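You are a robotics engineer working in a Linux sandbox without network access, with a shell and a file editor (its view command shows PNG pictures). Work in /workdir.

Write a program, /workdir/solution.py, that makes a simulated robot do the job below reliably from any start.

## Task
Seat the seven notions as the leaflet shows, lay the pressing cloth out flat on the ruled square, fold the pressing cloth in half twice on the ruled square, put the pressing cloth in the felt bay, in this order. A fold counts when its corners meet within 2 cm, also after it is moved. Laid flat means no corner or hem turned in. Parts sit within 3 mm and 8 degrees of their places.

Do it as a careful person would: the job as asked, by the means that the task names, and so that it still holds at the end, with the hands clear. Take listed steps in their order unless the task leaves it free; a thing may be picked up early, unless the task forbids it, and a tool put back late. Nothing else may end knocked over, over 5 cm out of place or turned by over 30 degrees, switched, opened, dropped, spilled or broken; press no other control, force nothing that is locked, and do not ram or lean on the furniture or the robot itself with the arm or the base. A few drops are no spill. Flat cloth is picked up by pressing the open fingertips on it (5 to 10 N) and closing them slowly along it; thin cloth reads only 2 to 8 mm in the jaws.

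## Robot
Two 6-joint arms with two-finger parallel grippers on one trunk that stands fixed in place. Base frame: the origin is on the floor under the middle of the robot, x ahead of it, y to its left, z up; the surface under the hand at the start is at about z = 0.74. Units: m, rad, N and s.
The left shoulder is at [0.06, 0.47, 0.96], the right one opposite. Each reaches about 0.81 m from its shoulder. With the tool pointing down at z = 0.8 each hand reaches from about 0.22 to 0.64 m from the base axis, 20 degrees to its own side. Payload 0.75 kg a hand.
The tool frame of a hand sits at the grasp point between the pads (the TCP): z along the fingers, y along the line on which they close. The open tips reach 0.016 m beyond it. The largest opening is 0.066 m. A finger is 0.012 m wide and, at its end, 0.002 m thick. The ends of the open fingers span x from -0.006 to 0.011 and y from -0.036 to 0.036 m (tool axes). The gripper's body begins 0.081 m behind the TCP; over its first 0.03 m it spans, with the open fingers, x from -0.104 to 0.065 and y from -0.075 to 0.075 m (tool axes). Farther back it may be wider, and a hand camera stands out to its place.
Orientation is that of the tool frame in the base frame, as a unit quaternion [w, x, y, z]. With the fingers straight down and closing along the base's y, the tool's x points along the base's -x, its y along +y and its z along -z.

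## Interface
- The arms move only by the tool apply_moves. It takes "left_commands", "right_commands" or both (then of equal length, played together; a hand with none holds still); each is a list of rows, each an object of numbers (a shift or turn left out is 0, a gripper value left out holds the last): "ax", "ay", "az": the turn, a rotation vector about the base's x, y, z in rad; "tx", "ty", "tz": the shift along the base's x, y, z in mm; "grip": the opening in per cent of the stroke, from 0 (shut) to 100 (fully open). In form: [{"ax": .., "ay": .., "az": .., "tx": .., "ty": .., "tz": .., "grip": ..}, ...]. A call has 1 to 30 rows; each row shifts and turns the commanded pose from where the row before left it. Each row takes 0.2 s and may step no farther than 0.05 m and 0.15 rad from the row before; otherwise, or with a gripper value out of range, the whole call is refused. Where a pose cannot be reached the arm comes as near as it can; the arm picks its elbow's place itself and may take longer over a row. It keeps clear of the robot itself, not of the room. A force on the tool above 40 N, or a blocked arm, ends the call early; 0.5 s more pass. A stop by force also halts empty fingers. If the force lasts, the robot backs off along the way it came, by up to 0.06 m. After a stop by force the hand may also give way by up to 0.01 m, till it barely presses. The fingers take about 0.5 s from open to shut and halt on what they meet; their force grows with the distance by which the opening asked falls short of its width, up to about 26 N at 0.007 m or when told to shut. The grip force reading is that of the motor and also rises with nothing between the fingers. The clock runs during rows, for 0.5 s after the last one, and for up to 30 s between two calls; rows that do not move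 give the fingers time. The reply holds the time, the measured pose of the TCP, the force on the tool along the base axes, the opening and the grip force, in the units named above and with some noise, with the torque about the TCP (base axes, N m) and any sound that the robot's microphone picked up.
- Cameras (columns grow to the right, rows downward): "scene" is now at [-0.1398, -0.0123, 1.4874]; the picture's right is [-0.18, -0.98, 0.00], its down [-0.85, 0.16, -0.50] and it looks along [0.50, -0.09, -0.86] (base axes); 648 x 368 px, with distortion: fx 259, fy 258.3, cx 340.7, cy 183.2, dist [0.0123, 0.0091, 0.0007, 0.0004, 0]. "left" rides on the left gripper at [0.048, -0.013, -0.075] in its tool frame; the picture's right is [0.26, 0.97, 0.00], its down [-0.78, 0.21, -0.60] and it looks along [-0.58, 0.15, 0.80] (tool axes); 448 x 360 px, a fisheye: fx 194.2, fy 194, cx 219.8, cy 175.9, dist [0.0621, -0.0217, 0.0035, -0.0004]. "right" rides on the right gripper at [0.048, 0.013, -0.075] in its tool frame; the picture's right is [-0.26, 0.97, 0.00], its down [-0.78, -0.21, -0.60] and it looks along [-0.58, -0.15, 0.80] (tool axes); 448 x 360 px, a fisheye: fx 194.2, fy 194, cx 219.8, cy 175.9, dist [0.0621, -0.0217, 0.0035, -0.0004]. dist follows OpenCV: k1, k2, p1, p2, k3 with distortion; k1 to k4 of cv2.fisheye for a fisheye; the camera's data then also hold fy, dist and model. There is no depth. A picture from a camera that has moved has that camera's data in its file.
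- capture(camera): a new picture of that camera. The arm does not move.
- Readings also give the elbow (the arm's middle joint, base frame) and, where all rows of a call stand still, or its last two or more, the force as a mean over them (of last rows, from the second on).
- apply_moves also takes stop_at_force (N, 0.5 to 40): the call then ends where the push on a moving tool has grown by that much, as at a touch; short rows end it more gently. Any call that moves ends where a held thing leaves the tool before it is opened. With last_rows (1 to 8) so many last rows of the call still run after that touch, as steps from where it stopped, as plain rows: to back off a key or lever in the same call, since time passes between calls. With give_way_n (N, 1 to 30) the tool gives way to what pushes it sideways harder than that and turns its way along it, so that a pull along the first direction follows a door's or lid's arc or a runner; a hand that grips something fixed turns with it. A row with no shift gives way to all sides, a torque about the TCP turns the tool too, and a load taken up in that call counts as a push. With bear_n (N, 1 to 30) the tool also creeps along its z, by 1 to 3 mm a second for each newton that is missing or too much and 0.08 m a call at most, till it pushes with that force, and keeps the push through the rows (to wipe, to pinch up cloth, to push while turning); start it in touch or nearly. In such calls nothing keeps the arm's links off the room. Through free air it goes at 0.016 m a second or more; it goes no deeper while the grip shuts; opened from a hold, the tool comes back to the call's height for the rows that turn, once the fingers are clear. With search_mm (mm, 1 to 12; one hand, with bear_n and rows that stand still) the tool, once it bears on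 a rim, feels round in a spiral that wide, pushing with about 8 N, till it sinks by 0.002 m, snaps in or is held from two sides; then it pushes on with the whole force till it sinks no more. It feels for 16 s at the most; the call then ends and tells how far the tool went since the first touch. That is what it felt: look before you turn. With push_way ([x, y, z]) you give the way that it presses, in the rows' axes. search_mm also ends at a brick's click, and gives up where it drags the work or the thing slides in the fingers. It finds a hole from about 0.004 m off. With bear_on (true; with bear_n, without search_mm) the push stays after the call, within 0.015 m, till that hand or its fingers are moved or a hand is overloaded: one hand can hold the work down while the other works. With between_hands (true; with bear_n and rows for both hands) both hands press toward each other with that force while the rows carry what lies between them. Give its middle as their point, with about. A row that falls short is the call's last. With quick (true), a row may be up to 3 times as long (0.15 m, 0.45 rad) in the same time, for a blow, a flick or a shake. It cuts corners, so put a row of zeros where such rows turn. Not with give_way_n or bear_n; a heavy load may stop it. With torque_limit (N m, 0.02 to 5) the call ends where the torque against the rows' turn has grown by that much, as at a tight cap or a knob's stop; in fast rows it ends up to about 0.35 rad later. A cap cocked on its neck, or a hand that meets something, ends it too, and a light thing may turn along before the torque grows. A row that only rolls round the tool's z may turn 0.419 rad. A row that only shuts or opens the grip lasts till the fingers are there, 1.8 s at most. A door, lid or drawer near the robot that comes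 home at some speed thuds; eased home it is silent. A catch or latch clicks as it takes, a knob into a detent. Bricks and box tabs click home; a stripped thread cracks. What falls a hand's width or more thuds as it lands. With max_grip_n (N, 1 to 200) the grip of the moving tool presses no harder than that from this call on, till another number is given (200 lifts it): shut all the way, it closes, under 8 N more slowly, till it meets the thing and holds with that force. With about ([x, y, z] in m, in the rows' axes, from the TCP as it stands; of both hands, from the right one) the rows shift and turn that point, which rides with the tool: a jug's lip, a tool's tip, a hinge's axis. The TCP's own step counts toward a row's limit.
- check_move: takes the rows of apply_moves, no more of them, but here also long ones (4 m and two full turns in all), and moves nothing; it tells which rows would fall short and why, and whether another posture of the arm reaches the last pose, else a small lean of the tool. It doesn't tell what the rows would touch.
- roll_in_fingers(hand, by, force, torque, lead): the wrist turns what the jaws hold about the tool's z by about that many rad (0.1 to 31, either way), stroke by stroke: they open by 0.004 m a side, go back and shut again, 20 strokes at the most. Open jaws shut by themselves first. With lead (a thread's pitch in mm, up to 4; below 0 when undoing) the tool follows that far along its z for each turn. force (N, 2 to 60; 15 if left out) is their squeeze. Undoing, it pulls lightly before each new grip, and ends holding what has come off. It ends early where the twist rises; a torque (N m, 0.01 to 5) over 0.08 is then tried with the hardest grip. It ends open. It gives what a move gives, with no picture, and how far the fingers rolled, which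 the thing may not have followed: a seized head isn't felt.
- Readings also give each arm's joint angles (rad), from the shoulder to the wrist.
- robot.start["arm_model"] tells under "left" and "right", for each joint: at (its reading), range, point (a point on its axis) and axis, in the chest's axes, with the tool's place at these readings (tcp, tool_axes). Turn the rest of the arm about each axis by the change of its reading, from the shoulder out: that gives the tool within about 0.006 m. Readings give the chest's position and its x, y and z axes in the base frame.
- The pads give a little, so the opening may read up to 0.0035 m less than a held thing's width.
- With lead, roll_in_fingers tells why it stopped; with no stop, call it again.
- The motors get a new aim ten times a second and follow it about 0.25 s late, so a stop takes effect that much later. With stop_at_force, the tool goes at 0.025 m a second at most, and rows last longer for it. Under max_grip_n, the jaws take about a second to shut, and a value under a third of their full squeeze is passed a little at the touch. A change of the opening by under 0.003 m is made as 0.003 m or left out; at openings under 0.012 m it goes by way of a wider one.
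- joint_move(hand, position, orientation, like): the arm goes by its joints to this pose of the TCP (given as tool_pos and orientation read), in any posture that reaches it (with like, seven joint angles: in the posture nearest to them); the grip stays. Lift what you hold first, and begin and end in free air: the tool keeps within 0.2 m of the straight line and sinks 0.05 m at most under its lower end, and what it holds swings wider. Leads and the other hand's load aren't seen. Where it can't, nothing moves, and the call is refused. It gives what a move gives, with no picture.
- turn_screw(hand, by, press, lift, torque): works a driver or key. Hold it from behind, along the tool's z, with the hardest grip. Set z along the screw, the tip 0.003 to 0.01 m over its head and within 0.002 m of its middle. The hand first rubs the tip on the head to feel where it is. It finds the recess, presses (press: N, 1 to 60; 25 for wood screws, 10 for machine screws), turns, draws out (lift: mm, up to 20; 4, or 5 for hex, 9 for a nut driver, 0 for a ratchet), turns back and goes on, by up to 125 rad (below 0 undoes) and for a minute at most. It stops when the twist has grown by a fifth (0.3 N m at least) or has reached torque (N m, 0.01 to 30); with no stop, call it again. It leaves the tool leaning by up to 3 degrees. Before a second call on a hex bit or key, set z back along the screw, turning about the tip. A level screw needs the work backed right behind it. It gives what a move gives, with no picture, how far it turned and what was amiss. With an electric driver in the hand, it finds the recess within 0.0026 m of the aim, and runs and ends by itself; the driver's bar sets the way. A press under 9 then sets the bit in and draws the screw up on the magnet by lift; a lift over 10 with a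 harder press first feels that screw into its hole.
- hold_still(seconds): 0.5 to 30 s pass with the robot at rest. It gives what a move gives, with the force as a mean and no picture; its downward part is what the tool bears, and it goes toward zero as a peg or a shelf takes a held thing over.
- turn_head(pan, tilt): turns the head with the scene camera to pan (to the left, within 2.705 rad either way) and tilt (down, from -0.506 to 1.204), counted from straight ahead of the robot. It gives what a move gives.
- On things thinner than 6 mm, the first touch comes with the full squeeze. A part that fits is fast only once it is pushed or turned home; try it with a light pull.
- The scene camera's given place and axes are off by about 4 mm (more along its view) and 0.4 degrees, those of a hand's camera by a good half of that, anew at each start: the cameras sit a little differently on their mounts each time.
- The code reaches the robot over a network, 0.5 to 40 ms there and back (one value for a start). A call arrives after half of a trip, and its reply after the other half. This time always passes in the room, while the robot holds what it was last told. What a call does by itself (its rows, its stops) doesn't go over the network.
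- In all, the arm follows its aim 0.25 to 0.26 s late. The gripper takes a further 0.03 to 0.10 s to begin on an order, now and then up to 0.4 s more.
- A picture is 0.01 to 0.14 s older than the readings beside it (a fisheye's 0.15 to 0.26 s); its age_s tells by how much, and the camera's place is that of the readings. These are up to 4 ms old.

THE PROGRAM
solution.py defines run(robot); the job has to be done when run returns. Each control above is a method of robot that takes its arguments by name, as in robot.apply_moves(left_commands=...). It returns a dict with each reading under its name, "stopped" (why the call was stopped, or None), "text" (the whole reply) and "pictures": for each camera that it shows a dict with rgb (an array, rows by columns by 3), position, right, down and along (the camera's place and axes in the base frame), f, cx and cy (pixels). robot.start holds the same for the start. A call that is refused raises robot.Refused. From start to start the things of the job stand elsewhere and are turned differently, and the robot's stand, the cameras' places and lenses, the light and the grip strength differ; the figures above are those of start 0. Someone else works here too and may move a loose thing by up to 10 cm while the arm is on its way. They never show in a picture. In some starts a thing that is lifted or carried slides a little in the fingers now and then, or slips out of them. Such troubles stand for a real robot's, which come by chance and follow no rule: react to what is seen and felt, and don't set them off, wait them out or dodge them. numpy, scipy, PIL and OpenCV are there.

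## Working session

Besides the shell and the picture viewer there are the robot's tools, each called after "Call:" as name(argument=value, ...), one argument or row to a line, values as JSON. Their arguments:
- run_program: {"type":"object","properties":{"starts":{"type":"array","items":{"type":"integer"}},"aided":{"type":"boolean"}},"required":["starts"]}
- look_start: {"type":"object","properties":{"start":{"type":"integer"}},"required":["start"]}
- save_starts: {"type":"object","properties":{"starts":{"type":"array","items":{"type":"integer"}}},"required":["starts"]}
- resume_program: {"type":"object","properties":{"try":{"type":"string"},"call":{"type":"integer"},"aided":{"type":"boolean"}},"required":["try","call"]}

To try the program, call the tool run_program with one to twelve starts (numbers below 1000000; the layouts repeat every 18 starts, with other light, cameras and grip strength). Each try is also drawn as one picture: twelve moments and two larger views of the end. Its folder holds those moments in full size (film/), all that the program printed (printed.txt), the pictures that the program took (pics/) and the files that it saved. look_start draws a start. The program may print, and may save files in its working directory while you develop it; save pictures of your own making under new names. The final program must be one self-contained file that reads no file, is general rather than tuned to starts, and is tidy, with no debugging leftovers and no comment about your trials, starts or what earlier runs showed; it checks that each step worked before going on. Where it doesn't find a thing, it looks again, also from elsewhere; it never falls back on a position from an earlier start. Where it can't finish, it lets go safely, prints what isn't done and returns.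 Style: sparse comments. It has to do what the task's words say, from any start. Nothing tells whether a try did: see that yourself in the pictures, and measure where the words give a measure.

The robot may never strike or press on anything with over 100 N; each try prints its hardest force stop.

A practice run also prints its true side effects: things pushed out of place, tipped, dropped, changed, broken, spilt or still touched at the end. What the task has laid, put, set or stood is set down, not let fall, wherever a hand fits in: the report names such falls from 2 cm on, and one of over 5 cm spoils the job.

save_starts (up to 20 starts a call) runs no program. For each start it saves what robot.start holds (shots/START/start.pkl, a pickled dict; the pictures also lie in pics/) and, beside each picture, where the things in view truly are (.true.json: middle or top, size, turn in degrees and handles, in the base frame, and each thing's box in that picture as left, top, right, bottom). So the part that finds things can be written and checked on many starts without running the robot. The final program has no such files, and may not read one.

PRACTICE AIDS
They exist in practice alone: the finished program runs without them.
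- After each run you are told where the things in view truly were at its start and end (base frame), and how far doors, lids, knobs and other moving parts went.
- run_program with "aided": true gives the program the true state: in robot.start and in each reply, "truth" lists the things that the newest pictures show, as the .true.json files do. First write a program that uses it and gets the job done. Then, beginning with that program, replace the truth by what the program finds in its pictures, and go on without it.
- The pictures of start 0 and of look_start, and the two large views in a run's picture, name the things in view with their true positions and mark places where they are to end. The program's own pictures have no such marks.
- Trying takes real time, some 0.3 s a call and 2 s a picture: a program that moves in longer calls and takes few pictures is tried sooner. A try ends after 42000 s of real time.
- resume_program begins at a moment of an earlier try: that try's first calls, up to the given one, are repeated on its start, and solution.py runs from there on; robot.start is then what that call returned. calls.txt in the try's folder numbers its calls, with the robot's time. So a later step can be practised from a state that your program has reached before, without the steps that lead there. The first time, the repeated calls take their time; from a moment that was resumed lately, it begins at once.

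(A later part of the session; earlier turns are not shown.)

View /workdir/view/a.png

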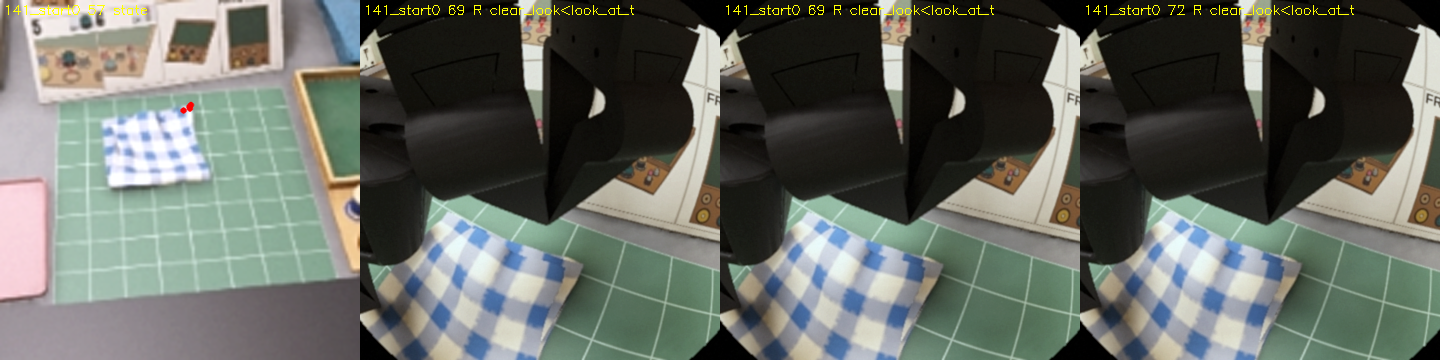

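```bash
cd /workdir && python3 - <<'E'
s=open('src/h_fold.py').read()
a=s.index("    closed, loose = (at_height"); b=s.index("def take_folded")
s=s[:a]+'''    def at(arm, p):
        R = tool_axes(0.0, [0.15, -0.55 * arm.side])
        return Pose(at_height(p, TABLE + 0.004) - R @ [0, 0, TIP], R)

    closed, loose = (corner.p for corner in cloth.sheet()[::2])
    way, done = unit(loose - closed), True
    starts = {rig.left: at(rig.left, closed + 0.03 * way), rig.right: at(rig.right, loose - 0.06 * way)}
    hover(rig, starts, 0.0)
    for arm, load in zip(rig.arms, (7.0, 2.0)):
        done = done and press(rig, {arm: starts[arm]}, {arm: 0.0}, load)
    if done:
        rig.play({rig.right: [at(rig.right, loose - d * way) for d in np.arange(0.056, 0.018, -0.004)]}, loads=2.0)
    lift(rig, *rig.arms)


'''+s[b:]
s=s.replace("- ahead * ((tip - near[arm] - shift) @ ahead)","- ahead * ((tip - near[arm] - shift) @ ahead - 0.005)")
open('src/h_fold.py','w').write(s)
s=open('src/b_robot.py').read()
s=s.replace('''            if not (done or shifted):
                return False
''','''            if not (done or shifted):
                if "other arm" in self.reply["text"]:
                    self.part()
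                return False
''')
s=s.replace('''    def move(self, routes''','''    def part(self):
        """Frees hands that are in each other's way."""
        x, y, _ = 8 * unit(at_height(self.left.pose([0, 0, -0.12]) - self.right.pose([0, 0, -0.12]), 0))
        self.take(self.robot.apply_moves(**{arm.name + "_commands": [{"tx": float(arm.side * x), "ty": float(arm.side * y), "tz": 2.0}] * 3
                                            for arm in self.arms}))

    def move(self, routes''')
open('src/b_robot.py','w').write(s)
s=open('src/g_cloth.py').read()
s=s.replace("return cloth if cloth.area > 0.93 * CLOTH ** 2 else None","return cloth if cloth.area > 0.9 * CLOTH ** 2 and cloth.dent(corners) < 0.014 else None")
open('src/g_cloth.py','w').write(s)
s=open('src/f_notions.py').read()
s=s.replace("""def find_tray(rig, notions):
""","""def find_tray(rig, notions):
    if rig.right.width < 0.002:
        rig.let_go([rig.right], OPENING, 1)
""")
open('src/f_notions.py','w').write(s)
E
./p.sh e70.py 141 'Q=dict(first=5)'
```

```text
(no output)
```

Call:
resume_program(
  try="141_start0",
  call=690,
  aided=true,
)

```text
start 0: the program ran to its end; ended at 1164 s after 48 calls; force stops 0; side effects: none; picture: runs/142_start0/film.png
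truly, at the start (base frame, m): blue cotton reel middle [0.363, 0.155, 0.764], turned 179.0 degrees; red cotton reel middle [0.37, 0.352, 0.764], turned -89.0 degrees; black cotton reel middle [0.392, 0.268, 0.764], turned 78.0 degrees; tailors thimble middle [0.297, 0.219, 0.755], turned 163.0 degrees; round tape measure middle [0.281, 0.357, 0.755], turned 74.0 degrees; little pincushion middle [0.293, 0.271, 0.763], turned -150.0 degrees; chalk pen middle [0.311, 0.174, 0.776], turned 47.0 degrees; pressing cloth middle [0.52, 0.341, 0.756], its own corners [[0.473, 0.446, 0.741], [0.46, 0.3, 0.74], [0.578, 0.287, 0.741], [0.589, 0.436, 0.741]], 30% lying open; ruled square top [0.4, -0.08, 0.74], turned -90.0 degrees; felt bay top [0.475, -0.415, 0.748], turned -90.0 degrees; pink notions tray middle [0.323, 0.255, 0.746], turned -89.0 degrees; patched orange t-shirt middle [0.756, 0.321, 0.778], its own corners (two of the hem, then the upper outer ends) [[0.786, 0.298, 0.745], [0.728, 0.309, 0.745], [0.661, 0.288, 0.745], [0.806, 0.364, 0.745]], the middle of its top edge [0.721, 0.325, 0.804], 17% lying open; mending basket middle [0.745, 0.315, 0.767], turned -90.0 degrees
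truly, at the end (base frame, m): blue cotton reel middle [0.319, -0.325, 0.768], turned 130.0 degrees; red cotton reel middle [0.319, -0.385, 0.768], turned 102.0 degrees; black cotton reel middle [0.319, -0.445, 0.768], turned -45.0 degrees; tailors thimble middle [0.319, -0.505, 0.759], turned 56.0 degrees; round tape measure middle [0.26, -0.335, 0.759], turned -91.0 degrees; little pincushion middle [0.261, -0.419, 0.767], turned 132.0 degrees; chalk pen middle [0.261, -0.499, 0.78], turned -35.0 degrees; pressing cloth middle [0.482, -0.424, 0.754], its own corners [[0.546, -0.493, 0.751], [0.537, -0.496, 0.749], [0.539, -0.498, 0.754], [0.545, -0.496, 0.75]], 25% lying open; ruled square top [0.4, -0.08, 0.74], turned -90.0 degrees; felt bay top [0.473, -0.415, 0.748], turned -90.0 degrees; wooden fitting tray middle [0.408, -0.415, 0.758], turned -90.0 degrees; pink notions tray middle [0.323, 0.255, 0.746], turned -89.0 degrees; folded blue t-shirt middle [0.705, -0.47, 0.771], turned -89.0 degrees
state at 1076.8 1076.9
== call 21 t 1111.7 f2
    [[147, -32, 4], [147, -32, 1], [143, -32, 11], [146, -36, 6]] top 17 [10]
    area 0.251 4 [([2, 112], 5), ([1, -43], 6), ([154, -30], 1), ([141, 116], 7)]
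   [call 32 stop] stopped in row 4 (right hand): the force on the tool changed by as much as was asked; the commanded pose now lies on the row's line, as far along as the tool got []
   [call 33 stop] stopped in row 3 (right hand): the force on the tool changed by as much as was asked; the commanded pose now lies on the row's line, as far along as the tool got []
34 pinch_edge True [0.0, 7.8]
36 take_folded True [0.0, 4.1]
== call 48 t 1164.5 stowed
    [[146, -413, 11], [137, -416, 9], [139, -418, 14], [145, -416, 10]] top 33 [9]
```

```bash
cd /workdir && ./p.sh e70.py 140 'Q=dict(first=0,rounds=3)'
```

```text
(no output)
```

Call:
resume_program(
  try="140_start4",
  call=542,
  aided=true,
)

```text
start 4: the program ran to its end; ended at 842 s after 35 calls; force stops 0; side effects: none; picture: runs/143_start4/film.png
truly, at the start (base frame, m): blue cotton reel middle [0.434, 0.161, 0.764], turned 82.0 degrees; red cotton reel middle [0.382, 0.104, 0.764], turned 111.0 degrees; black cotton reel middle [0.446, 0.226, 0.764], turned 150.0 degrees; tailors thimble middle [0.295, 0.111, 0.755], turned 57.0 degrees; round tape measure middle [0.352, 0.318, 0.755], turned 94.0 degrees; little pincushion middle [0.322, 0.226, 0.763], turned 37.0 degrees; chalk pen middle [0.349, 0.177, 0.776], turned -177.0 degrees; pressing cloth middle [0.57, 0.291, 0.756], its own corners [[0.523, 0.396, 0.741], [0.51, 0.25, 0.74], [0.628, 0.237, 0.741], [0.639, 0.386, 0.741]], 30% lying open; ruled square top [0.45, -0.13, 0.74], turned -90.0 degrees; felt bay top [0.525, -0.465, 0.748], turned -90.0 degrees; pink notions tray middle [0.375, 0.215, 0.746], turned -90.0 degrees
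truly, at the end (base frame, m): blue cotton reel middle [0.365, -0.377, 0.768], turned 17.0 degrees; red cotton reel middle [0.365, -0.437, 0.768], turned 2.0 degrees; black cotton reel middle [0.365, -0.497, 0.768], turned 103.0 degrees; tailors thimble middle [0.365, -0.556, 0.759], turned -60.0 degrees; round tape measure middle [0.305, -0.387, 0.759], turned -92.0 degrees; little pincushion middle [0.307, -0.472, 0.767], turned -43.0 degrees; chalk pen middle [0.307, -0.552, 0.78], turned 87.0 degrees; pressing cloth middle [0.393, -0.128, 0.743], its own corners [[0.187, -0.099, 0.714], [0.379, -0.233, 0.741], [0.578, -0.145, 0.741], [0.454, -0.161, 0.755]], 64% lying open; ruled square top [0.45, -0.13, 0.74], turned -90.0 degrees; felt bay top [0.518, -0.466, 0.748], turned -90.0 degrees; wooden fitting tray middle [0.453, -0.466, 0.758], turned -90.0 degrees; pink notions tray middle [0.376, 0.215, 0.746], turned -90.0 degrees
state at 781.5 781.5
10 shift_cloth None [0.0, 0.0]
13 choose_pair ([([114, -14], (1, 1), 1.48), ([113, -128], (1, 0), 0.38)], array([-0.09,  0.09,  0.  ])) [0.0, 0.0]
19 shift_corner None [0.0, 0.0]
22 choose_pair None [0.0, 0.0]
== call 22 t 823.0 hang
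    [[-222, 72, -127], [-144, -78, 1], [44, 15, 1], [-69, 4, 15]] top 21 []
30 shift_cloth None [0.0, 0.0]
33 choose_pair None [0.0, 0.0]
== call 33 t 841.3 hang
    [[-263, 31, -26], [-71, -103, 1], [128, -15, 1], [4, -31, 15]] top 17 []
35 choose_pair None [0.0, 0.0]
== call 35 t 842.5 hang
    [[-263, 31, -26], [-71, -103, 1], [128, -15, 1], [4, -31, 15]] top 17 []
```

```bash
cd /workdir && cp -r src bak_src_143 && python3 - <<'E'
s=open('src/d_cloth_sight.py').read()
s=s.replace('''    def moved_to(self, tip):
        return self if tip is None else Corner(tip - 0.002 * self.inward, self.hems)

''','')
s=s.replace('''    def corners(self, near=None, within=np.inf):
''','''    def corners(self, near=None, within=np.inf):
        """The outline's points, those first that look most like the cloth's own corners."""
''')
s=s.replace("return sorted((c for c in found if c.misfit < 1.5), key=lambda c: c.misfit)","return sorted(found, key=lambda c: c.misfit + (0 if near is None else length(c.p - near)))")
s=s.replace('''        best = None
        for blue in itertools''','''        best = Corner(*frame(np.zeros(6)), misfit=UNMATCHED)
        for blue in itertools''')
s=s.replace("if best is None or cost < best.misfit:","if cost < best.misfit:")
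s=s.replace("BAND = 0.0165\n","BAND = 0.0165\nUNMATCHED = 1.1\n")
s=s.replace("        return (sum(self.blue) + sum(other.blue)) % 2 == 1","        return max(self.misfit, other.misfit) < UNMATCHED and (sum(self.blue) + sum(other.blue)) % 2 == 1")
open('src/d_cloth_sight.py','w').write(s)

s=open('src/g_cloth.py').read()
a=s.index("def fetch_from_tray"); b=s.index("def bring_onto_mat")
s=s[:a]+'''def shake_out(rig, spots):
    """Pinches the cloth up at the first of these spots that a hand gets to and lays it trailing on the ruled square."""
    for spot, arm in itertools.product(spots, rig.arms[::-1]):
        pose = pinch_pose(arm, spot, 0.0, 0.04, surroundings(rig), 1.5)
        if pose is not None:
            hover(rig, {arm: pose})
            look_on_mat(rig, arm)
            if pinch(rig, {arm: pose}, 0.04):
                route = [cloth_place(rig)([0, arm.side * y, z]) for y, z in ((-0.1, 0.36), (-0.04, 0.25), (0.13, 0.02))]
                rig.move({arm: [arm.over(p) for p in [spot + UP * 0.36] + route]}, 0.018)
            release_cloth(rig, [arm])
            return
    raise Failed("the cloth lies where the fingers do not get to it")


'''+s[b:]
s=s.replace('''            fetch_from_tray(rig, checks)
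''','''            spots = sorted(checks, key=lambda p: length(p - rig.tray(BAY)))
            shake_out(rig, [at_height(p, rig.tray.p[2]) for p in spots[::20]])
''')
a=s.index("def choose_pair"); b=s.index("def take_corner")
s=s[:a]+'''def choose_pair(rig, cloth, whim):
    """Two points of the outline for the left and right hand, and the shift that brings both within reach.

    Neighbouring corners come first; whim adds chance, so that a choice that did not help is not made for ever.
    """
    solids, options = surroundings(rig), []
    room = max(0.0, rig.mat.local(cloth.plan.points[cloth.mask])[:, 0].min(initial=0) + 0.21)
    shifts = sorted((shift for shift in lattice(*[np.arange(-3, 4) * 0.03] * 2, [0]) if shift[0] >= -room), key=length)
    for pair in itertools.permutations(cloth.corners()[:6], 2):
        a, b = pair
        span = length(a.p - b.p)
        if span < 0.06 or a.p[1] < b.p[1] - 0.04:
            continue
        doubt = a.misfit + b.misfit + (0 if a.next_to(b) and span < CLOTH + 0.015 else 0.7 + 6 * abs(span - 0.27))
        for shift in shifts:
            moved = [Corner(corner.p + shift, corner.hems) for corner in pair]
            if length(shift) and any((np.abs(rig.mat.local(c.p)[:2]) > MAT / 2 - 0.02).any() for c in moved):
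                continue
            poses = [corner_pose(arm, corner, solids) for arm, corner in zip(rig.arms, moved)]
            if None not in poses:
                options.append((doubt + poses[0].cost + poses[1].cost + 6 * length(shift) + whim * CHANCE.random(), a, b, shift))
                break
    return min(options, key=lambda option: option[0])[1:] if options else None


'''+s[b:]
s=s.replace("HALF_HOLD = 0.125\n","HALF_HOLD = 0.125\nCHANCE = np.random.default_rng(0)\n")
s=s.replace('''    if not carry_hem(rig, [(x, 0.12, inward, 0.12), (x, 0.315, inward), (way * start, 0.31, inward)]):
        return False
''','''    if not carry_hem(rig, [(x, 0.12, inward, 0.12)]):
        return False
    half = length(tip_of(rig.left) - tip_of(rig.right)) / 2
    if half < 0.108:
        carry_hem(rig, [(x, 0.12, inward, max(2 * half - 0.12, 0.05))])
    else:
        half = HALF_HOLD
    if not carry_hem(rig, [(x, 0.315, inward, half), (way * start, 0.31, inward, half)]):
        return False
''')
s=s.replace("[(way * (start + x), z, inward) for x, z in path], 0.014)","[(way * (start + x), z, inward, half) for x, z in path], 0.014) and half == HALF_HOLD")
s=s.replace("def held_at(rig, x, z, inward, half=HALF_HOLD):","def held_at(rig, x, z, inward, half):")
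s=s.replace("def hang_and_lay(rig):","def hang_and_lay(rig, whim):").replace("choose_pair(rig, cloth.corners())","choose_pair(rig, cloth, whim)")
s=s.replace('''        if pair is None:
            return False
        a, b, shift = pair''','''        if pair is None:
            shake_out(rig, [at_height(p, TABLE) for p in [c.p + INSET * c.inward for c in cloth.corners()] + list(cloth.rim[::40])])
            return False
        a, b, shift = pair''')
s=s.replace('''        release_cloth(rig, rig.arms)
        return False
    spread_pinches''','''        put_down(rig)
        return False
    spread_pinches''')
j=open('src/i_job.py').read()
a=j.index("def put_down"); b=j.index("def reshape")
s=s.replace("def slide(rig, route):",j[a:b]+"def slide(rig, route):")
j=j[:a]+j[b:]
j=j.replace("def spread_and_fold(rig):","def spread_and_fold(rig, whim):").replace("hang_and_lay(rig)","hang_and_lay(rig, whim)")
j=j.replace('''        for _ in range(10):
            cloth = spread_and_fold(rig)''','''        for attempt in range(12):
            cloth = spread_and_fold(rig, min(0.4 * attempt, 1.2))''')
open('src/i_job.py','w').write(j)
open('src/g_cloth.py','w').write(s)
s=open('e70.py').read()
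s=s.replace("fetch_from_tray","shake_out").replace("""    for _ in range(Q.get('rounds',3 if S==0 else 0)):
        cloth=spread_and_fold(rig)""","""    for k in range(Q.get('rounds',3 if S==0 else 0)):
        if Q.get('last')==1:
            if hang_and_lay(rig,min(0.4*(k+Q.get('k',0)),1.2)) and smooth(rig): return
            continue
        cloth=spread_and_fold(rig,min(0.4*(k+Q.get('k',0)),1.2))""")
s=s.replace("say('choose_pair',lambda r:(","wrap_fn('choose_pair',lambda *a:LOG[-1].update(tag='state pair'))\nsay('choose_pair',lambda r:(")
open('e70.py','w').write(s)
E
grep -n "moved_to" src/*.py; ./p.sh e70.py 140 'Q=dict(first=0,rounds=4,last=1,k=1)'
```

```text
(no output)
```

Call:
resume_program(
  try="140_start4",
  call=542,
  aided=true,
)

```text
start 4: the program ran to its end; ended at 1181 s after 194 calls; force stops 0; side effects: none; picture: runs/144_start4/film.png
truly, at the start (base frame, m): blue cotton reel middle [0.434, 0.161, 0.764], turned 82.0 degrees; red cotton reel middle [0.382, 0.104, 0.764], turned 111.0 degrees; black cotton reel middle [0.446, 0.226, 0.764], turned 150.0 degrees; tailors thimble middle [0.295, 0.111, 0.755], turned 57.0 degrees; round tape measure middle [0.352, 0.318, 0.755], turned 94.0 degrees; little pincushion middle [0.322, 0.226, 0.763], turned 37.0 degrees; chalk pen middle [0.349, 0.177, 0.776], turned -177.0 degrees; pressing cloth middle [0.57, 0.291, 0.756], its own corners [[0.523, 0.396, 0.741], [0.51, 0.25, 0.74], [0.628, 0.237, 0.741], [0.639, 0.386, 0.741]], 30% lying open; ruled square top [0.45, -0.13, 0.74], turned -90.0 degrees; felt bay top [0.525, -0.465, 0.748], turned -90.0 degrees; pink notions tray middle [0.375, 0.215, 0.746], turned -90.0 degrees
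truly, at the end (base frame, m): blue cotton reel middle [0.365, -0.377, 0.768], turned 17.0 degrees; red cotton reel middle [0.365, -0.437, 0.768], turned 2.0 degrees; black cotton reel middle [0.365, -0.497, 0.768], turned 103.0 degrees; tailors thimble middle [0.365, -0.556, 0.759], turned -60.0 degrees; round tape measure middle [0.305, -0.387, 0.759], turned -92.0 degrees; little pincushion middle [0.307, -0.472, 0.767], turned -43.0 degrees; chalk pen middle [0.307, -0.552, 0.78], turned 87.0 degrees; pressing cloth middle [0.439, -0.15, 0.744], its own corners [[0.529, 0.039, 0.763], [0.324, -0.087, 0.741], [0.44, -0.298, 0.743], [0.388, -0.192, 0.759]], 63% lying open; ruled square top [0.45, -0.13, 0.74], turned -90.0 degrees; felt bay top [0.518, -0.466, 0.748], turned -90.0 degrees; wooden fitting tray middle [0.453, -0.466, 0.758], turned -90.0 degrees; pink notions tray middle [0.376, 0.215, 0.746], turned -90.0 degrees; leaflet middle [0.774, -0.11, 0.873], turned -95.0 degrees; folded blue t-shirt middle [0.755, -0.52, 0.771], turned -89.0 degrees; folded blue t-shirt middle [0.765, -0.516, 0.75], turned -91.0 degrees; mending basket middle [0.795, 0.265, 0.767], turned -90.0 degrees
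state at 781.5 781.5
10 shift_cloth None [0.0, 0.0]
13 choose_pair ([([-165, 161], (0, 0), 1.1), ([116, -18], (0, 0), 1.1)], array([0., 0., 0.])) [0.0, 0.0]
22 pinch right [ 93. -24.   0.] yaw 21 lean 0 drift [-2. -2.  9.] w 0.0022 True
34 pinch left [-128.  140.    0.] yaw -63 lean 0 drift [ 1. -1. 20.] w 0.0018 True
34 take_two_corners True [1.8, 2.2]
39 lay_out True [1.5, 2.2]
42 release_cloth None [0.0, 0.0]
== call 54 t 892.2 flat
    [[91, 176, 14], [-95, 23, 21], [32, -211, 1], [4, -91, 20]] top 21 []
    area 0.672 67 [([-127, 132], 0), ([-66, -232], 0), ([170, -192], 0), ([112, 145], -17)]
63 shift_cloth None [0.0, 0.0]
66 choose_pair ([([66, 191], (0, 0), 1.1), ([98, -134], (0, 0), 1.1)], array([-0.03, -0.03,  0.  ])) [0.0, 0.0]
74 shift_corner None [0.0, 0.0]
77 choose_pair ([([4, 176], (0, 0), 1.1), ([98, -132], (0, 0), 1.1)], array([0., 0., 0.])) [0.0, 0.0]
87 pinch right [  78. -124.    0.] yaw -24 lean 0 drift [ 2. -1. 17.] w 0.0022 True
96 pinch left [ 21. 155.   1.] yaw -69 lean 8 drift [-0.  3. 13.] w 0.0022 True
96 take_two_corners True [2.2, 2.2]
102 lay_out True [2.2, 2.2]
105 release_cloth None [0.0, 0.0]
== call 115 t 1022.7 flat
    [[104, 162, 24], [-43, 0, 1], [84, -121, 7], [8, -88, 17]] top 27 [83]
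    area 0.582 60 [([-109, 138], 0), ([-23, -148], 12), ([149, -158], 6), ([105, 148], -15)]
123 shift_cloth None [0.0, 0.0]
126 choose_pair ([([46, 167], (0, 0), 1.1), ([98, -158], (0, 0), 1.1)], array([0., 0., 0.])) [0.0, 0.0]
137 pinch left [ 25. 134.   3.] yaw -105 lean 27 drift [-0.  0. 20.] w 0.0022 True
148 pinch right [  79. -143.    0.] yaw -54 lean 0 drift [ 1.  1. 23.] w 0.0015 True
148 take_two_corners True [2.2, 1.5]
154 lay_out True [2.2, 1.5]
157 release_cloth None [0.0, 0.0]
== call 169 t 1127.3 flat
    [[134, 171, 22], [-65, 37, 1], [50, -173, 2], [4, -66, 21]] top 22 []
    area 0.633 69 [([-70, 170], 0), ([-53, -110], 4), ([107, -229], 44), ([149, 166], 14)]
177 shift_cloth None [0.0, 0.0]
180 choose_pair ([([77, 189], (0, 0), 1.1), ([66, -154], (0, 0), 1.1)], array([0., 0., 0.])) [0.0, 0.0]
188 pinch right [  46. -143.    0.] yaw -34 lean 0 drift [ 1. -1. 19.] w 0.002 True
191 take_two_corners False [65.8, 2.0]
194 release_cloth None [65.8, 0.0]
194 put_down None [65.8, 0.0]
== call 194 t 1181.0 hang
    [[79, 169, 23], [-126, 43, 1], [-10, -168, 3], [-62, -62, 19]] top 23 []
```

```bash
cd /workdir && wc -l src/*.py && cat p.sh && cat e70.py && cat src/i_job.py
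```

```text
   270 src/a_geometry.py
   294 src/b_robot.py
   144 src/c_mat.py
   201 src/d_cloth_sight.py
   126 src/e_tray_sight.py
   144 src/f_notion_sight.py
   393 src/f_notions.py
   394 src/g_cloth.py
   296 src/h_fold.py
    69 src/i_job.py
  2331 total
#!/bin/bash
# p.sh eN.py RUN 'params'
cd /workdir; (echo "$3"; cat $1) > ep.py; ./x.sh ep.py $2
def corners_mm():
    return (1e3*(np.array(SPY.truth['pressing cloth']['own_corners'])-SPY.truth['ruled square']['top'])).round().astype(int)
def note(tag,ok=True):
    mark(RIG,tag)
    if 'pressing cloth' not in SPY.truth: BRIEF2.append(f"{SPY.n} {tag}{'' if ok else ' NO'}"); return
    T=corners_mm(); g=sorted(int(length(a-b)) for a,b in itertools.combinations(T,2) if length(a-b)<100); g=g[-1:] if len(g)>2 else g
    print('   ',T.tolist(),'top',round(1e3*(SPY.truth['pressing cloth']['top_z']-TABLE)),g)
    BRIEF2.append(f"{SPY.n} {tag}{'' if ok else ' NO'} {g or SPY.truth['pressing cloth']['lies_open']}")
def wrap_fn(name,f,cls=None):
    o=getattr(cls,name) if cls else globals()[name]
    def g(*a,**k):
        r=o(*a,**k); f(r,*a); return r
    setattr(cls,name,g) if cls else globals().__setitem__(name,g)
LAST={}
def say(name,f=lambda r:r,cls=None): wrap_fn(name,lambda r,*a:print(SPY.n,name,None if r is None else f(r),[round(1e3*x.width,1) for x in RIG.arms]),cls)
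def shape():
    c=LAST['cloth']; C=c.sheet(); LOG[-1]['tag']='state'; print('    area',round(c.area/0.09,3),C and round(1e3*c.dent(C)),C and [(mm(k.p)[:2],round(1e3*k.short)) for k in C])
wrap_fn('survey',lambda r,*a:LAST.update(cloth=r))
def told(r,c,sh):
    if LAST.get('told') is not c and sh!=WHOLE: LAST['told']=c; note({STRIP:'f1',TURNED_STRIP:'turn',QUARTER:'f2'}[sh],r); shape()
    elif not r: print('   not',sh)
wrap_fn('lies_as',told)
wrap_fn('smooth',lambda r,*a:(note('flat',r is not None),shape()))
wrap_fn('hang_and_lay',lambda r,*a:r or note('hang',False))
wrap_fn('stow',lambda r,*a:note('stowed',r))
wrap_fn('make_room',lambda r,*a:'STATE' in globals() or note('seated'))
for n in 'sweep_out pinch_edge lay_out release_cloth shift_corner shift_cloth take_two_corners first_fold second_fold take_folded shake_out put_down'.split(): say(n)
say('loose_corner',lambda p:mm(p)[:2]); say('close_look',lambda c:(mm(c.p)[:2],round(1e3*c.short)))
wrap_fn('choose_pair',lambda *a:LOG[-1].update(tag='state pair'))
say('choose_pair',lambda r:([(mm(c.p)[:2],c.blue,float(round(c.misfit,2))) for c in r[:2]],r[2]))
say('landing',lambda e:([mm(tip_of(x)) for x in RIG.arms],[mm(p)[:2] for p in e.values()],'pressing cloth' in SPY.truth and corners_mm().tolist()),Page)
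say('raise_end',lambda e:[mm(p)[:2] for p in e.values()],Page); say('take',cls=Page); say('take',cls=Crease)
def body(robot):
    try: chain(robot)
    finally:
        if Q.get('brief'): BRIEF.append(' | '.join(BRIEF2))
def chain(robot):
    exec(Q.get('do',''),globals())
    if 'STATE' not in globals() and not Q.get('cloth'):
        n=[0]
        def limit(*a):
            n[0]+=1
            if n[0]>Q.get('rounds',2): raise Failed('dev limit')
            return _saf(*a)
        _saf=spread_and_fold; globals()['spread_and_fold']=limit
        return real_run(robot)
    global NOTIONS
    if Q.get('cloth'):
        rig,L,R=begin(robot); NOTIONS=the_notions(); find_tray(rig,NOTIONS); make_room(rig,NOTIONS)
    else: rig,L,R=resume(robot)
    S=Q.get('first',0); cloth=None
    if S:
        steps=[(first_fold,WHOLE,STRIP),(turn_strip,STRIP,TURNED_STRIP),(second_fold,TURNED_STRIP,QUARTER)]
        cloth=smooth(rig) if S==1 else survey(rig)
        for step in steps[max(S-2,0):Q.get('last',9)-1]: cloth=reshape(rig,cloth,*step)
        if Q.get('last',9)<5 or (cloth is not None and stow(rig,cloth,NOTIONS)): return
    for k in range(Q.get('rounds',3 if S==0 else 0)):
        if Q.get('last')==1:
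            if hang_and_lay(rig,min(0.4*(k+Q.get('k',0)),1.2)) and smooth(rig): return
            continue
        cloth=spread_and_fold(rig,min(0.4*(k+Q.get('k',0)),1.2))
        if cloth is not None and stow(rig,cloth,NOTIONS): return
WHOLE, STRIP, TURNED_STRIP, QUARTER = (1, 1), (1, 0.5), (0.5, 1), (0.5, 0.5)


def lies_as(cloth, shape):
    """Whether the cloth is a rectangle with these parts of its width across and along the ruled square."""
    corners = cloth.sheet()
    return (corners is not None and 0.88 < cloth.area / (np.prod(shape) * CLOTH ** 2) < 1.1
            and np.abs(sides_of(corners) - CLOTH * np.array(shape * 2)).max() < 0.028)


def reshape(rig, cloth, step, before, after):
    """The cloth once the step has given it its new shape; None if it has lost the old one instead."""
    for _ in range(3):
        if cloth is None or not lies_as(cloth, before):
            break
        if not step(rig, cloth):
            put_down(rig)
        cloth = survey(rig)
        if lies_as(cloth, after):
            return cloth
    return None


def spread_and_fold(rig, whim):
    cloth = smooth(rig) if hang_and_lay(rig, whim) else None
    cloth = reshape(rig, cloth, first_fold, WHOLE, STRIP)
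    cloth = reshape(rig, cloth, turn_strip, STRIP, TURNED_STRIP)
    return reshape(rig, cloth, second_fold, TURNED_STRIP, QUARTER)


def stow(rig, cloth, notions):
    for _ in range(3):
        if cloth.sheet() is None:
            break
        draw_taut(rig, cloth)
        find_tray(rig, notions)
        cloth = survey(rig)
        if not lies_as(cloth, QUARTER):
            continue
        if take_folded(rig, cloth):
            lay_in_bay(rig)
            find_tray(rig, notions)
            checks = find_checks(survey(rig).view, rig.mat)
            return checks is not None and (np.abs(rig.tray.local(checks) - BAY)[:, :2] < BAY_SIZE / 2).all()
        put_down(rig)
        cloth = survey(rig)
    return False


def run(robot):
    rig, left_to_do = Rig(robot), "seating the notions, folding the cloth and stowing it"
    try:
        rig.park(*rig.arms)
        calibrate_scene(rig)
        for arm in rig.arms[::-1]:
            rig.make_way(arm)
            calibrate_arm(rig, arm)
        notions = seat_notions(rig)
        left_to_do = "folding the cloth and stowing it"
        make_room(rig, notions)
        for attempt in range(12):
            cloth = spread_and_fold(rig, min(0.4 * attempt, 1.2))
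            if cloth is not None and stow(rig, cloth, notions):
                return
        raise Failed("no attempt left the cloth folded in the bay")
    except (Failed, robot.Refused) as trouble:
        put_down(rig)
        rig.park(*rig.arms)
        print(f"Not done: {left_to_do} ({trouble}).")
```

```bash
cd /workdir && cat src/g_cloth.py
```

```text
INSET = 0.022
HALF_HOLD = 0.125
CHANCE = np.random.default_rng(0)


def surroundings(rig):
    leaflet = rig.mat * Pose([MAT[0] / 2, 0, 0], turn([0, 0.35, 0]))
    return [PLATFORM, Solid(leaflet, [0, -0.24, 0], [0.05, 0.26, 0.29])] + rig.fixtures


def touching(p, yaw, lean):
    """The pose in which both fingertips touch the level of p, on either side of it."""
    R = tool_axes(yaw, lean * heading(yaw)[:2])
    return Pose(p - R @ [0.001, 0, TIP] + UP * 0.005 * abs(np.sin(lean)), R)


def pinch_pose(arm, p, ridge, width, solids, stray=0.45):
    """The easiest pose that pinches up a ridge through p, with its cost; None if there is none."""
    ridge = arm.outward(p) + wrap(ridge - arm.outward(p), np.pi)
    options = sorted(((lean ** 2 + 3 * off ** 2 + 0.1 * (ridge + off - arm.outward(p)) ** 2, ridge + off, lean)
                      for off in np.linspace(-stray, stray, 7) for lean in np.radians(np.arange(-19, 39, 3.8))))
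    for cost, yaw, lean in options:
        pose = touching(p, yaw, lean)
        if arm.reaches(pose) and clearance(pose, width, solids) > 0.005:
            pose.cost = cost
            return pose
    return None


def corner_pose(arm, corner, solids):
    return pinch_pose(arm, at_height(corner.p + INSET * corner.inward, TABLE), bearing(corner.inward), 0.05, solids)


def holds_cloth(arm):
    return 0.0007 < arm.width < 0.012


def press(rig, poses, widths, load=6.5):
    above = {arm: pose.shifted(UP * 0.008) for arm, pose in poses.items()}
    rig.move({arm: [pose.shifted(UP * 0.03), pose] for arm, pose in above.items()}, 0.02, widths)
    rig.settle(above, 0.0015, 4)
    return rig.play({arm: [pose.shifted(UP * z) for z in (0.005, 0.002, 0, 0, 0)] for arm, pose in poses.items()},
                    loads=np.array([0, 0, 0, 0.5, 1]) * load)


def gather(rig, poses, width, load=6.5, pace=0.006):
    """Shuts the fingers along the cloth under pressure, which a stopped call takes off."""
    press(rig, poses, dict.fromkeys(poses, width), load)
    for _ in range(6):
        if rig.grip(dict.fromkeys(poses, 0.0), int(max(arm.width for arm in poses) / pace) + 1):
            return
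        rig.play({arm: [arm.pose.shifted(UP * (pose.p[2] - arm.pose.p[2]))] * 2 for arm, pose in poses.items()}, loads=load)


def pinch(rig, poses, width, by=0.02):
    gather(rig, poses, width)
    rig.move({arm: arm.pose.shifted(UP * by) for arm in poses}, 0.008)
    return all(holds_cloth(arm) for arm in poses)


def survey(rig):
    rig.park(*rig.arms)
    rig.pause()
    return ClothMap(rig.scene(), rig.mat, free=rig.free)


def close_map(rig, arm, height=0.001):
    return ClothMap(look_on_mat(rig, arm), rig.mat, 0.001, height, rig.free)


def hover(rig, poses, width=OPENING):
    """Takes the hands to where their cameras have these poses' fingertips in clear view."""
    routes = {}
    for arm, pose in poses.items():
        spot = pose.shifted(UP * 0.075)
        routes[arm] = [arm.pose.shifted(UP * np.clip(0.86 - arm.pose.p[2], 0, 0.2)), spot.shifted(UP * 0.05), spot]
    rig.move(routes, 0.035, dict.fromkeys(poses, width))


def corner_near(rig, arm, p, within=0.03):
    corners = close_map(rig, arm).corners(p, within)
    return corners[0] if corners else None


def fingertip(arm, p, yaw=None):
    """The pose in which the shut fingers end at p."""
    lean = arm.lean_to_reach(p + UP * TIP) - np.clip((0.26 - p[0]) / 0.04, 0, 1) * np.array([0.25, 0])
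    R = tool_axes(arm.outward(p) if yaw is None else yaw, lean)
    return Pose(p - R @ [0.001, 0, TIP] + UP * 0.005 * np.sin(length(lean)), R)


def can_touch(arm, p):
    return length(arm.lean_to_reach(p + UP * TIP)) < 0.6 and p[0] > 0.21


def put_finger(rig, arm, p, load=6.0):
    pose = fingertip(arm, p)
    rig.go(arm, [arm.pose.shifted(UP * np.clip(0.84 - arm.pose.p[2], 0, 0.2)), pose.shifted(UP * 0.08),
                 pose.shifted(UP * 0.03)], width=0.0, within=0.003)
    return rig.play({arm: [pose.shifted(UP * z) for z in (0.022, 0.012, 0.005, 0.001, 0, 0)]},
                    loads=np.array([0, 0, 0, 0, 0.5, 1]) * load)


def stroke(rig, arm, route, load=6.0, step=0.012):
    points = np.concatenate([np.linspace(a, b, int(length(b - a) / step) + 2)[1:] for a, b in zip(route, route[1:])])
    poses = [fingertip(arm, p) for p in itertools.takewhile(lambda p: can_touch(arm, p), points)]
    return bool(poses) and rig.play({arm: poses}, loads=load)


def lift(rig, *arms, by=0.05):
    rig.move({arm: arm.pose.shifted(UP * by) for arm in arms}, 0.02)


def release_cloth(rig, arms, away=np.zeros(3)):
    """Lets go and lifts the hands, shutting them to feel whether cloth has clung to a finger."""
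    for width in (0.034, 0.05, OPENING):
        rig.let_go(arms, width)
        rig.move({arm: [arm.pose.shifted(away + UP * 0.025), arm.pose.shifted(2 * away + UP * 0.06)] for arm in arms}, 0.015)
        rig.grip(dict.fromkeys(arms, 0.0))
        arms = [arm for arm in arms if holds_cloth(arm)]
        if not arms:
            return
        rig.move({arm: arm.pose.shifted(-2 * away - UP * 0.055) for arm in arms}, 0.015)


def put_down(rig):
    """Lowers whatever cloth the hands hold and lets go of it."""
    arms = [arm for arm in rig.arms if arm.width < 0.014]
    low = {arm: arm.pose.shifted(UP * (TABLE + 0.025 - tip_of(arm)[2])) for arm in arms if holds_cloth(arm)}
    low = {arm: pose for arm, pose in low.items() if pose.p[2] < arm.pose.p[2] and pose(hand_points(0))[:, 2].min() > TABLE + 0.015}
    if low:
        rig.move(low, 0.015)
    if arms:
        release_cloth(rig, arms)


def slide(rig, route):
    """Draws the cloth along under a fingertip, with the arm that gets farthest and pulls rather than pushes."""
    def ease(arm):
        points = np.linspace(route[0], route[-1], 12)
        reached = len(list(itertools.takewhile(lambda p: can_touch(arm, p), points)))
        return reached - length(arm.lean_to_reach(route[-1] + UP * TIP))

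    arm = max(rig.arms, key=ease)
    if can_touch(arm, route[0]):
        rig.make_way(arm)
        if put_finger(rig, arm, route[0]):
            stroke(rig, arm, route)
        lift(rig, arm)


def shift_cloth(rig, local, shift):
    """Slides the cloth, known by points on it in the mat's frame, by its leading side."""
    across = np.abs((local - local.mean(0)) @ [shift[1], -shift[0]]) / length(shift)
    depth = local @ unit(shift)
    lane = across < max(0.03, across.min() + 0.01)
    start = local[lane & (depth > depth[lane].max() - 0.025)].mean(0) - 0.008 * unit(shift)
    end = np.clip(start + shift, [-0.17, 2 * rig.cloth_y - 0.17], [0.16, 0.2])
    gate = [[0.09, 0.15]] if start[1] > 0.22 else []
    slide(rig, [rig.mat([x, y, 0]) for x, y in [start] + gate + [end]])


def shift_corner(rig, corner, shift):
    """Slides a corner by the point nearest to it that a fingertip reaches."""
    spots = [at_height(corner.p + depth * corner.inward, TABLE) for depth in np.arange(0.04, 0.14, 0.01)]
    start = next((p for p in spots if any(can_touch(arm, p) for arm in rig.arms)), spots[-1])
    slide(rig, [start, start + shift])


def shake_out(rig, spots):
    """Pinches the cloth up at the first of these spots that a hand gets to and lays it trailing on the ruled square."""
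    for spot, arm in itertools.product(spots, rig.arms[::-1]):
        pose = pinch_pose(arm, spot, 0.0, 0.04, surroundings(rig), 1.5)
        if pose is not None:
            hover(rig, {arm: pose})
            look_on_mat(rig, arm)
            if pinch(rig, {arm: pose}, 0.04):
                route = [cloth_place(rig)([0, arm.side * y, z]) for y, z in ((-0.1, 0.36), (-0.04, 0.25), (0.13, 0.02))]
                rig.move({arm: [arm.over(p) for p in [spot + UP * 0.36] + route]}, 0.018)
            release_cloth(rig, [arm])
            return
    raise Failed("the cloth lies where the fingers do not get to it")


def bring_onto_mat(rig, middle, within):
    for _ in range(8):
        cloth = survey(rig)
        checks = find_checks(cloth.view, rig.mat)
        if checks is not None and rig.tray.local(checks.mean(0))[1] < 0.125:
            spots = sorted(checks, key=lambda p: length(p - rig.tray(BAY)))
            shake_out(rig, [at_height(p, rig.tray.p[2]) for p in spots[::20]])
        elif checks is not None:
            local = rig.mat.local(checks)[:, :2]
            shift = np.add(middle, [0, rig.cloth_y]) - (local.min(0) + local.max(0)) / 2
            if length(shift) < within:
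                return cloth
            shift_cloth(rig, local, shift * (1 + 0.015 / length(shift)))
    raise Failed("the cloth could not be brought onto the ruled square")


def held_at(rig, x, z, inward, half):
    """Both hands with a hem, x ahead of the middle of the ruled square and z above it.

    inward is the angle from the x axis at which the diagonals run into the cloth from the held corners.
    """
    poses = {}
    for arm in rig.arms:
        p = rig.mat([x, rig.cloth_y + arm.side * half, z])
        lean = arm.lean_to_reach(p + UP * 0.01, REACH + 0.005)
        lean = lean if length(lean) > 0.25 else 0.25 * heading(arm.outward(p))[:2]
        yaw = arm.outward(p) + np.clip(wrap(arm.twist - arm.side * inward - arm.outward(p)), -1.6, 1.6)
        R = tool_axes(yaw, lean)
        poses[arm] = Pose(p - R @ [0, 0, TIP - 0.004], R)
    return poses


def carry_hem(rig, stations, step=0.018):
    stations = [held_at(rig, *station) for station in stations]
    return rig.move({arm: [station[arm] for station in stations] for arm in rig.arms}, step)


def choose_pair(rig, cloth, whim):
    """Two points of the outline for the left and right hand, and the shift that brings both within reach.

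    Neighbouring corners come first; whim adds chance, so that a choice that did not help is not made for ever.
    """
    solids, options = surroundings(rig), []
    room = max(0.0, rig.mat.local(cloth.plan.points[cloth.mask])[:, 0].min(initial=0) + 0.21)
    shifts = sorted((shift for shift in lattice(*[np.arange(-3, 4) * 0.03] * 2, [0]) if shift[0] >= -room), key=length)
    for pair in itertools.permutations(cloth.corners()[:6], 2):
        a, b = pair
        span = length(a.p - b.p)
        if span < 0.06 or a.p[1] < b.p[1] - 0.04:
            continue
        doubt = a.misfit + b.misfit + (0 if a.next_to(b) and span < CLOTH + 0.015 else 0.7 + 6 * abs(span - 0.27))
        for shift in shifts:
            moved = [Corner(corner.p + shift, corner.hems) for corner in pair]
            if length(shift) and any((np.abs(rig.mat.local(c.p)[:2]) > MAT / 2 - 0.02).any() for c in moved):
                continue
            poses = [corner_pose(arm, corner, solids) for arm, corner in zip(rig.arms, moved)]
            if None not in poses:
                options.append((doubt + poses[0].cost + poses[1].cost + 6 * length(shift) + whim * CHANCE.random(), a, b, shift))
                break
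    return min(options, key=lambda option: option[0])[1:] if options else None


def take_corner(rig, arm, corner, solids):
    for _ in range(4):
        pose = corner_pose(arm, corner, solids) or arm.over(at_height(corner.p, TABLE + TIP))
        hover(rig, {arm: pose})
        seen = corner_near(rig, arm, corner.p, 0.09)
        if seen is None:
            return False
        moved, corner = length(seen.p - corner.p), seen
        pose = corner_pose(arm, corner, solids)
        if moved > 0.035:
            continue
        if pose is None:
            return False
        if pinch(rig, {arm: pose}, 0.05):
            arm.twist = yaw_and_lean(pose.R)[0] - bearing(corner.inward)
            return True
    return False


def take_two_corners(rig, a, b):
    """Takes the corners one after the other; the first is lifted aside to make room for the other hand."""
    orders = []
    for (first, own), (second, other) in itertools.permutations(zip(rig.arms, (a, b))):
        aside = other.p + 0.235 * unit(unit(own.p - other.p) + [0, 1.2 * first.side, 0])
        if length(a.p - b.p) > 0.235 and a.p[1] - b.p[1] > 0.19:
            aside = own.p
        orders.append((length(aside - rig.mat.p), first, own, aside, second, other))
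    _, first, own, aside, second, other = min(orders, key=lambda order: order[0])
    if not take_corner(rig, first, own, surroundings(rig)):
        return False
    if aside is not own.p:
        yaw = yaw_and_lean(first.pose.R)[0]
        rig.move({first: [first.over(p + UP * 0.06, yaw) for p in (own.p, aside)]}, 0.015)
    return take_corner(rig, second, other, surroundings(rig) + hand_solids(first.pose)) and holds_cloth(first)


def cloth_place(rig):
    """Where the spread cloth is to lie: on the ruled square, with its corners in reach."""
    return rig.mat * flat_pose(max(0.412 - rig.mat.p[0], -0.008), rig.cloth_y, 0, 0)


def draw_along(rig, paths):
    """Presses shut fingertips on the cloth and takes it along these paths."""
    starts = {arm: path[0] for arm, path in paths.items()}
    if any(length(arm.pose.p - start.p) > 0.06 for arm, start in starts.items()):
        hover(rig, starts, 0.0)
    done = press(rig, starts, dict.fromkeys(starts, 0.0)) and rig.play(paths, loads=6.0)
    lift(rig, *paths)
    return done


def lay_out(rig, way):
    """Lets the cloth hang from both hands and lays it down trailing, away from the robot if way is 1."""
    inward = np.pi / 2 + way * np.pi / 4
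    start = max(0.21 - rig.mat.p[0], -0.24) if way > 0 else -0.16
    end = way * rig.mat.local(cloth_place(rig).p)[0] + 0.132
    x = np.clip(rig.mat.local((rig.left.pose.p + rig.right.pose.p) / 2)[0], -0.1, 0.05)
    if not carry_hem(rig, [(x, 0.12, inward, 0.12)]):
        return False
    half = length(tip_of(rig.left) - tip_of(rig.right)) / 2
    if half < 0.108:
        carry_hem(rig, [(x, 0.12, inward, max(2 * half - 0.12, 0.05))])
    else:
        half = HALF_HOLD
    if not carry_hem(rig, [(x, 0.315, inward, half), (way * start, 0.31, inward, half)]):
        return False
    rig.pause(1.0)
    path = [(0, 0.285), (0.07, 0.245), (0.14, 0.175), (0.2, 0.1), (0.245, 0.045), (0.28, 0.018), (end - start, 0.01)]
    return carry_hem(rig, [(way * (start + x), z, inward, half) for x, z in path], 0.014) and half == HALF_HOLD


def spread_pinches(rig, way):
    """Lets go of the laid cloth and draws the two pinched corners apart."""
    ahead, left = way * rig.mat.R[:, 0], rig.mat.R[:, 1]
    spots = {arm: at_height(tip_of(arm), TABLE) - 0.012 * ahead for arm in rig.arms}
    release_cloth(rig, rig.arms, 0.01 * ahead)
    paths = {arm: [fingertip(arm, spot + t * 0.016 * arm.side * left) for t in np.linspace(0, 1, 7)] for arm, spot in spots.items()}
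    rig.move({arm: path[0].shifted(UP * 0.045) for arm, path in paths.items()})
    draw_along(rig, paths)


def close_look(rig, arm, corner):
    """The corner as the hand's camera shows it from above."""
    hover(rig, {arm: fingertip(arm, corner.p + 0.01 * corner.inward)})
    return close_map(rig, arm).square_corner(corner) or corner


def sweep_out(rig, arm, corner, pin):
    """Brushes a corner that is turned over outward, while the other hand holds the cloth down."""
    other = rig.right if arm is rig.left else rig.left
    put_finger(rig, other, pin)
    start, end = (corner.p + depth * corner.inward + UP * 0.0035 for depth in (2 * corner.short + 0.025, 0.012))
    pose = fingertip(arm, start)
    rig.go(arm, [pose.shifted(UP * 0.06), pose.shifted(UP * 0.02), pose], 0.02, width=0.013, within=0.001)
    stroke(rig, arm, [start, end], 0, 0.005)
    rig.play({arm: [fingertip(arm, at_height(end, TABLE))] * 4}, loads=np.array([2, 5, 6, 6]))
    lift(rig, arm, other)
    rig.park(other)


def sides_of(corners):
    """The lengths of the near, right, far and left side."""
    return np.array([length(a.p - b.p) for a, b in zip(corners, corners[1:] + corners[:1])])


def smooth(rig):
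    """The spread cloth once no corner is turned in; None if brushing does not get it flat."""
    swept = np.zeros(4)
    while True:
        cloth = survey(rig)
        corners = cloth.sheet()
        if corners is None or cloth.area < 0.8 * CLOTH ** 2:
            return None
        for i in np.argsort([-corner.short for corner in corners]):
            arm, corner = rig.left if i in (0, 3) else rig.right, corners[i]
            if corner.short > 0.008:
                rig.make_way(arm)
                corner = close_look(rig, arm, corner)
            if corner.short > (0.007, 0.011, 0.013)[int(swept[i])]:
                break
        else:
            return cloth if cloth.area > 0.9 * CLOTH ** 2 and cloth.dent(corners) < 0.014 else None
        if swept[i] == 2:
            return None
        swept[i] += 1
        sweep_out(rig, arm, corner, (corners[3 - i].p + corners[i ^ 1].p * 2 + corners[i ^ 2].p * 3) / 6)


def hang_and_lay(rig, whim):
    cloth = bring_onto_mat(rig, [np.interp(rig.mat.p[0], [0.45, 0.5], [-0.025, -0.045]), -0.02], 0.025)
    for _ in range(3):
        pair = choose_pair(rig, cloth, whim)
        if pair is None:
            shake_out(rig, [at_height(p, TABLE) for p in [c.p + INSET * c.inward for c in cloth.corners()] + list(cloth.rim[::40])])
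            return False
        a, b, shift = pair
        if not length(shift):
            break
        for arm, corner in zip(rig.arms, (a, b)):
            if corner_pose(arm, corner, surroundings(rig)) is None:
                shift_corner(rig, corner, shift * 1.3)
        cloth = survey(rig)
    way = 1 if np.cross(b.p - a.p, a.inward + b.inward)[2] < 0 else -1
    if not (take_two_corners(rig, a, b) and lay_out(rig, way)):
        put_down(rig)
        return False
    spread_pinches(rig, way)
    return True
```

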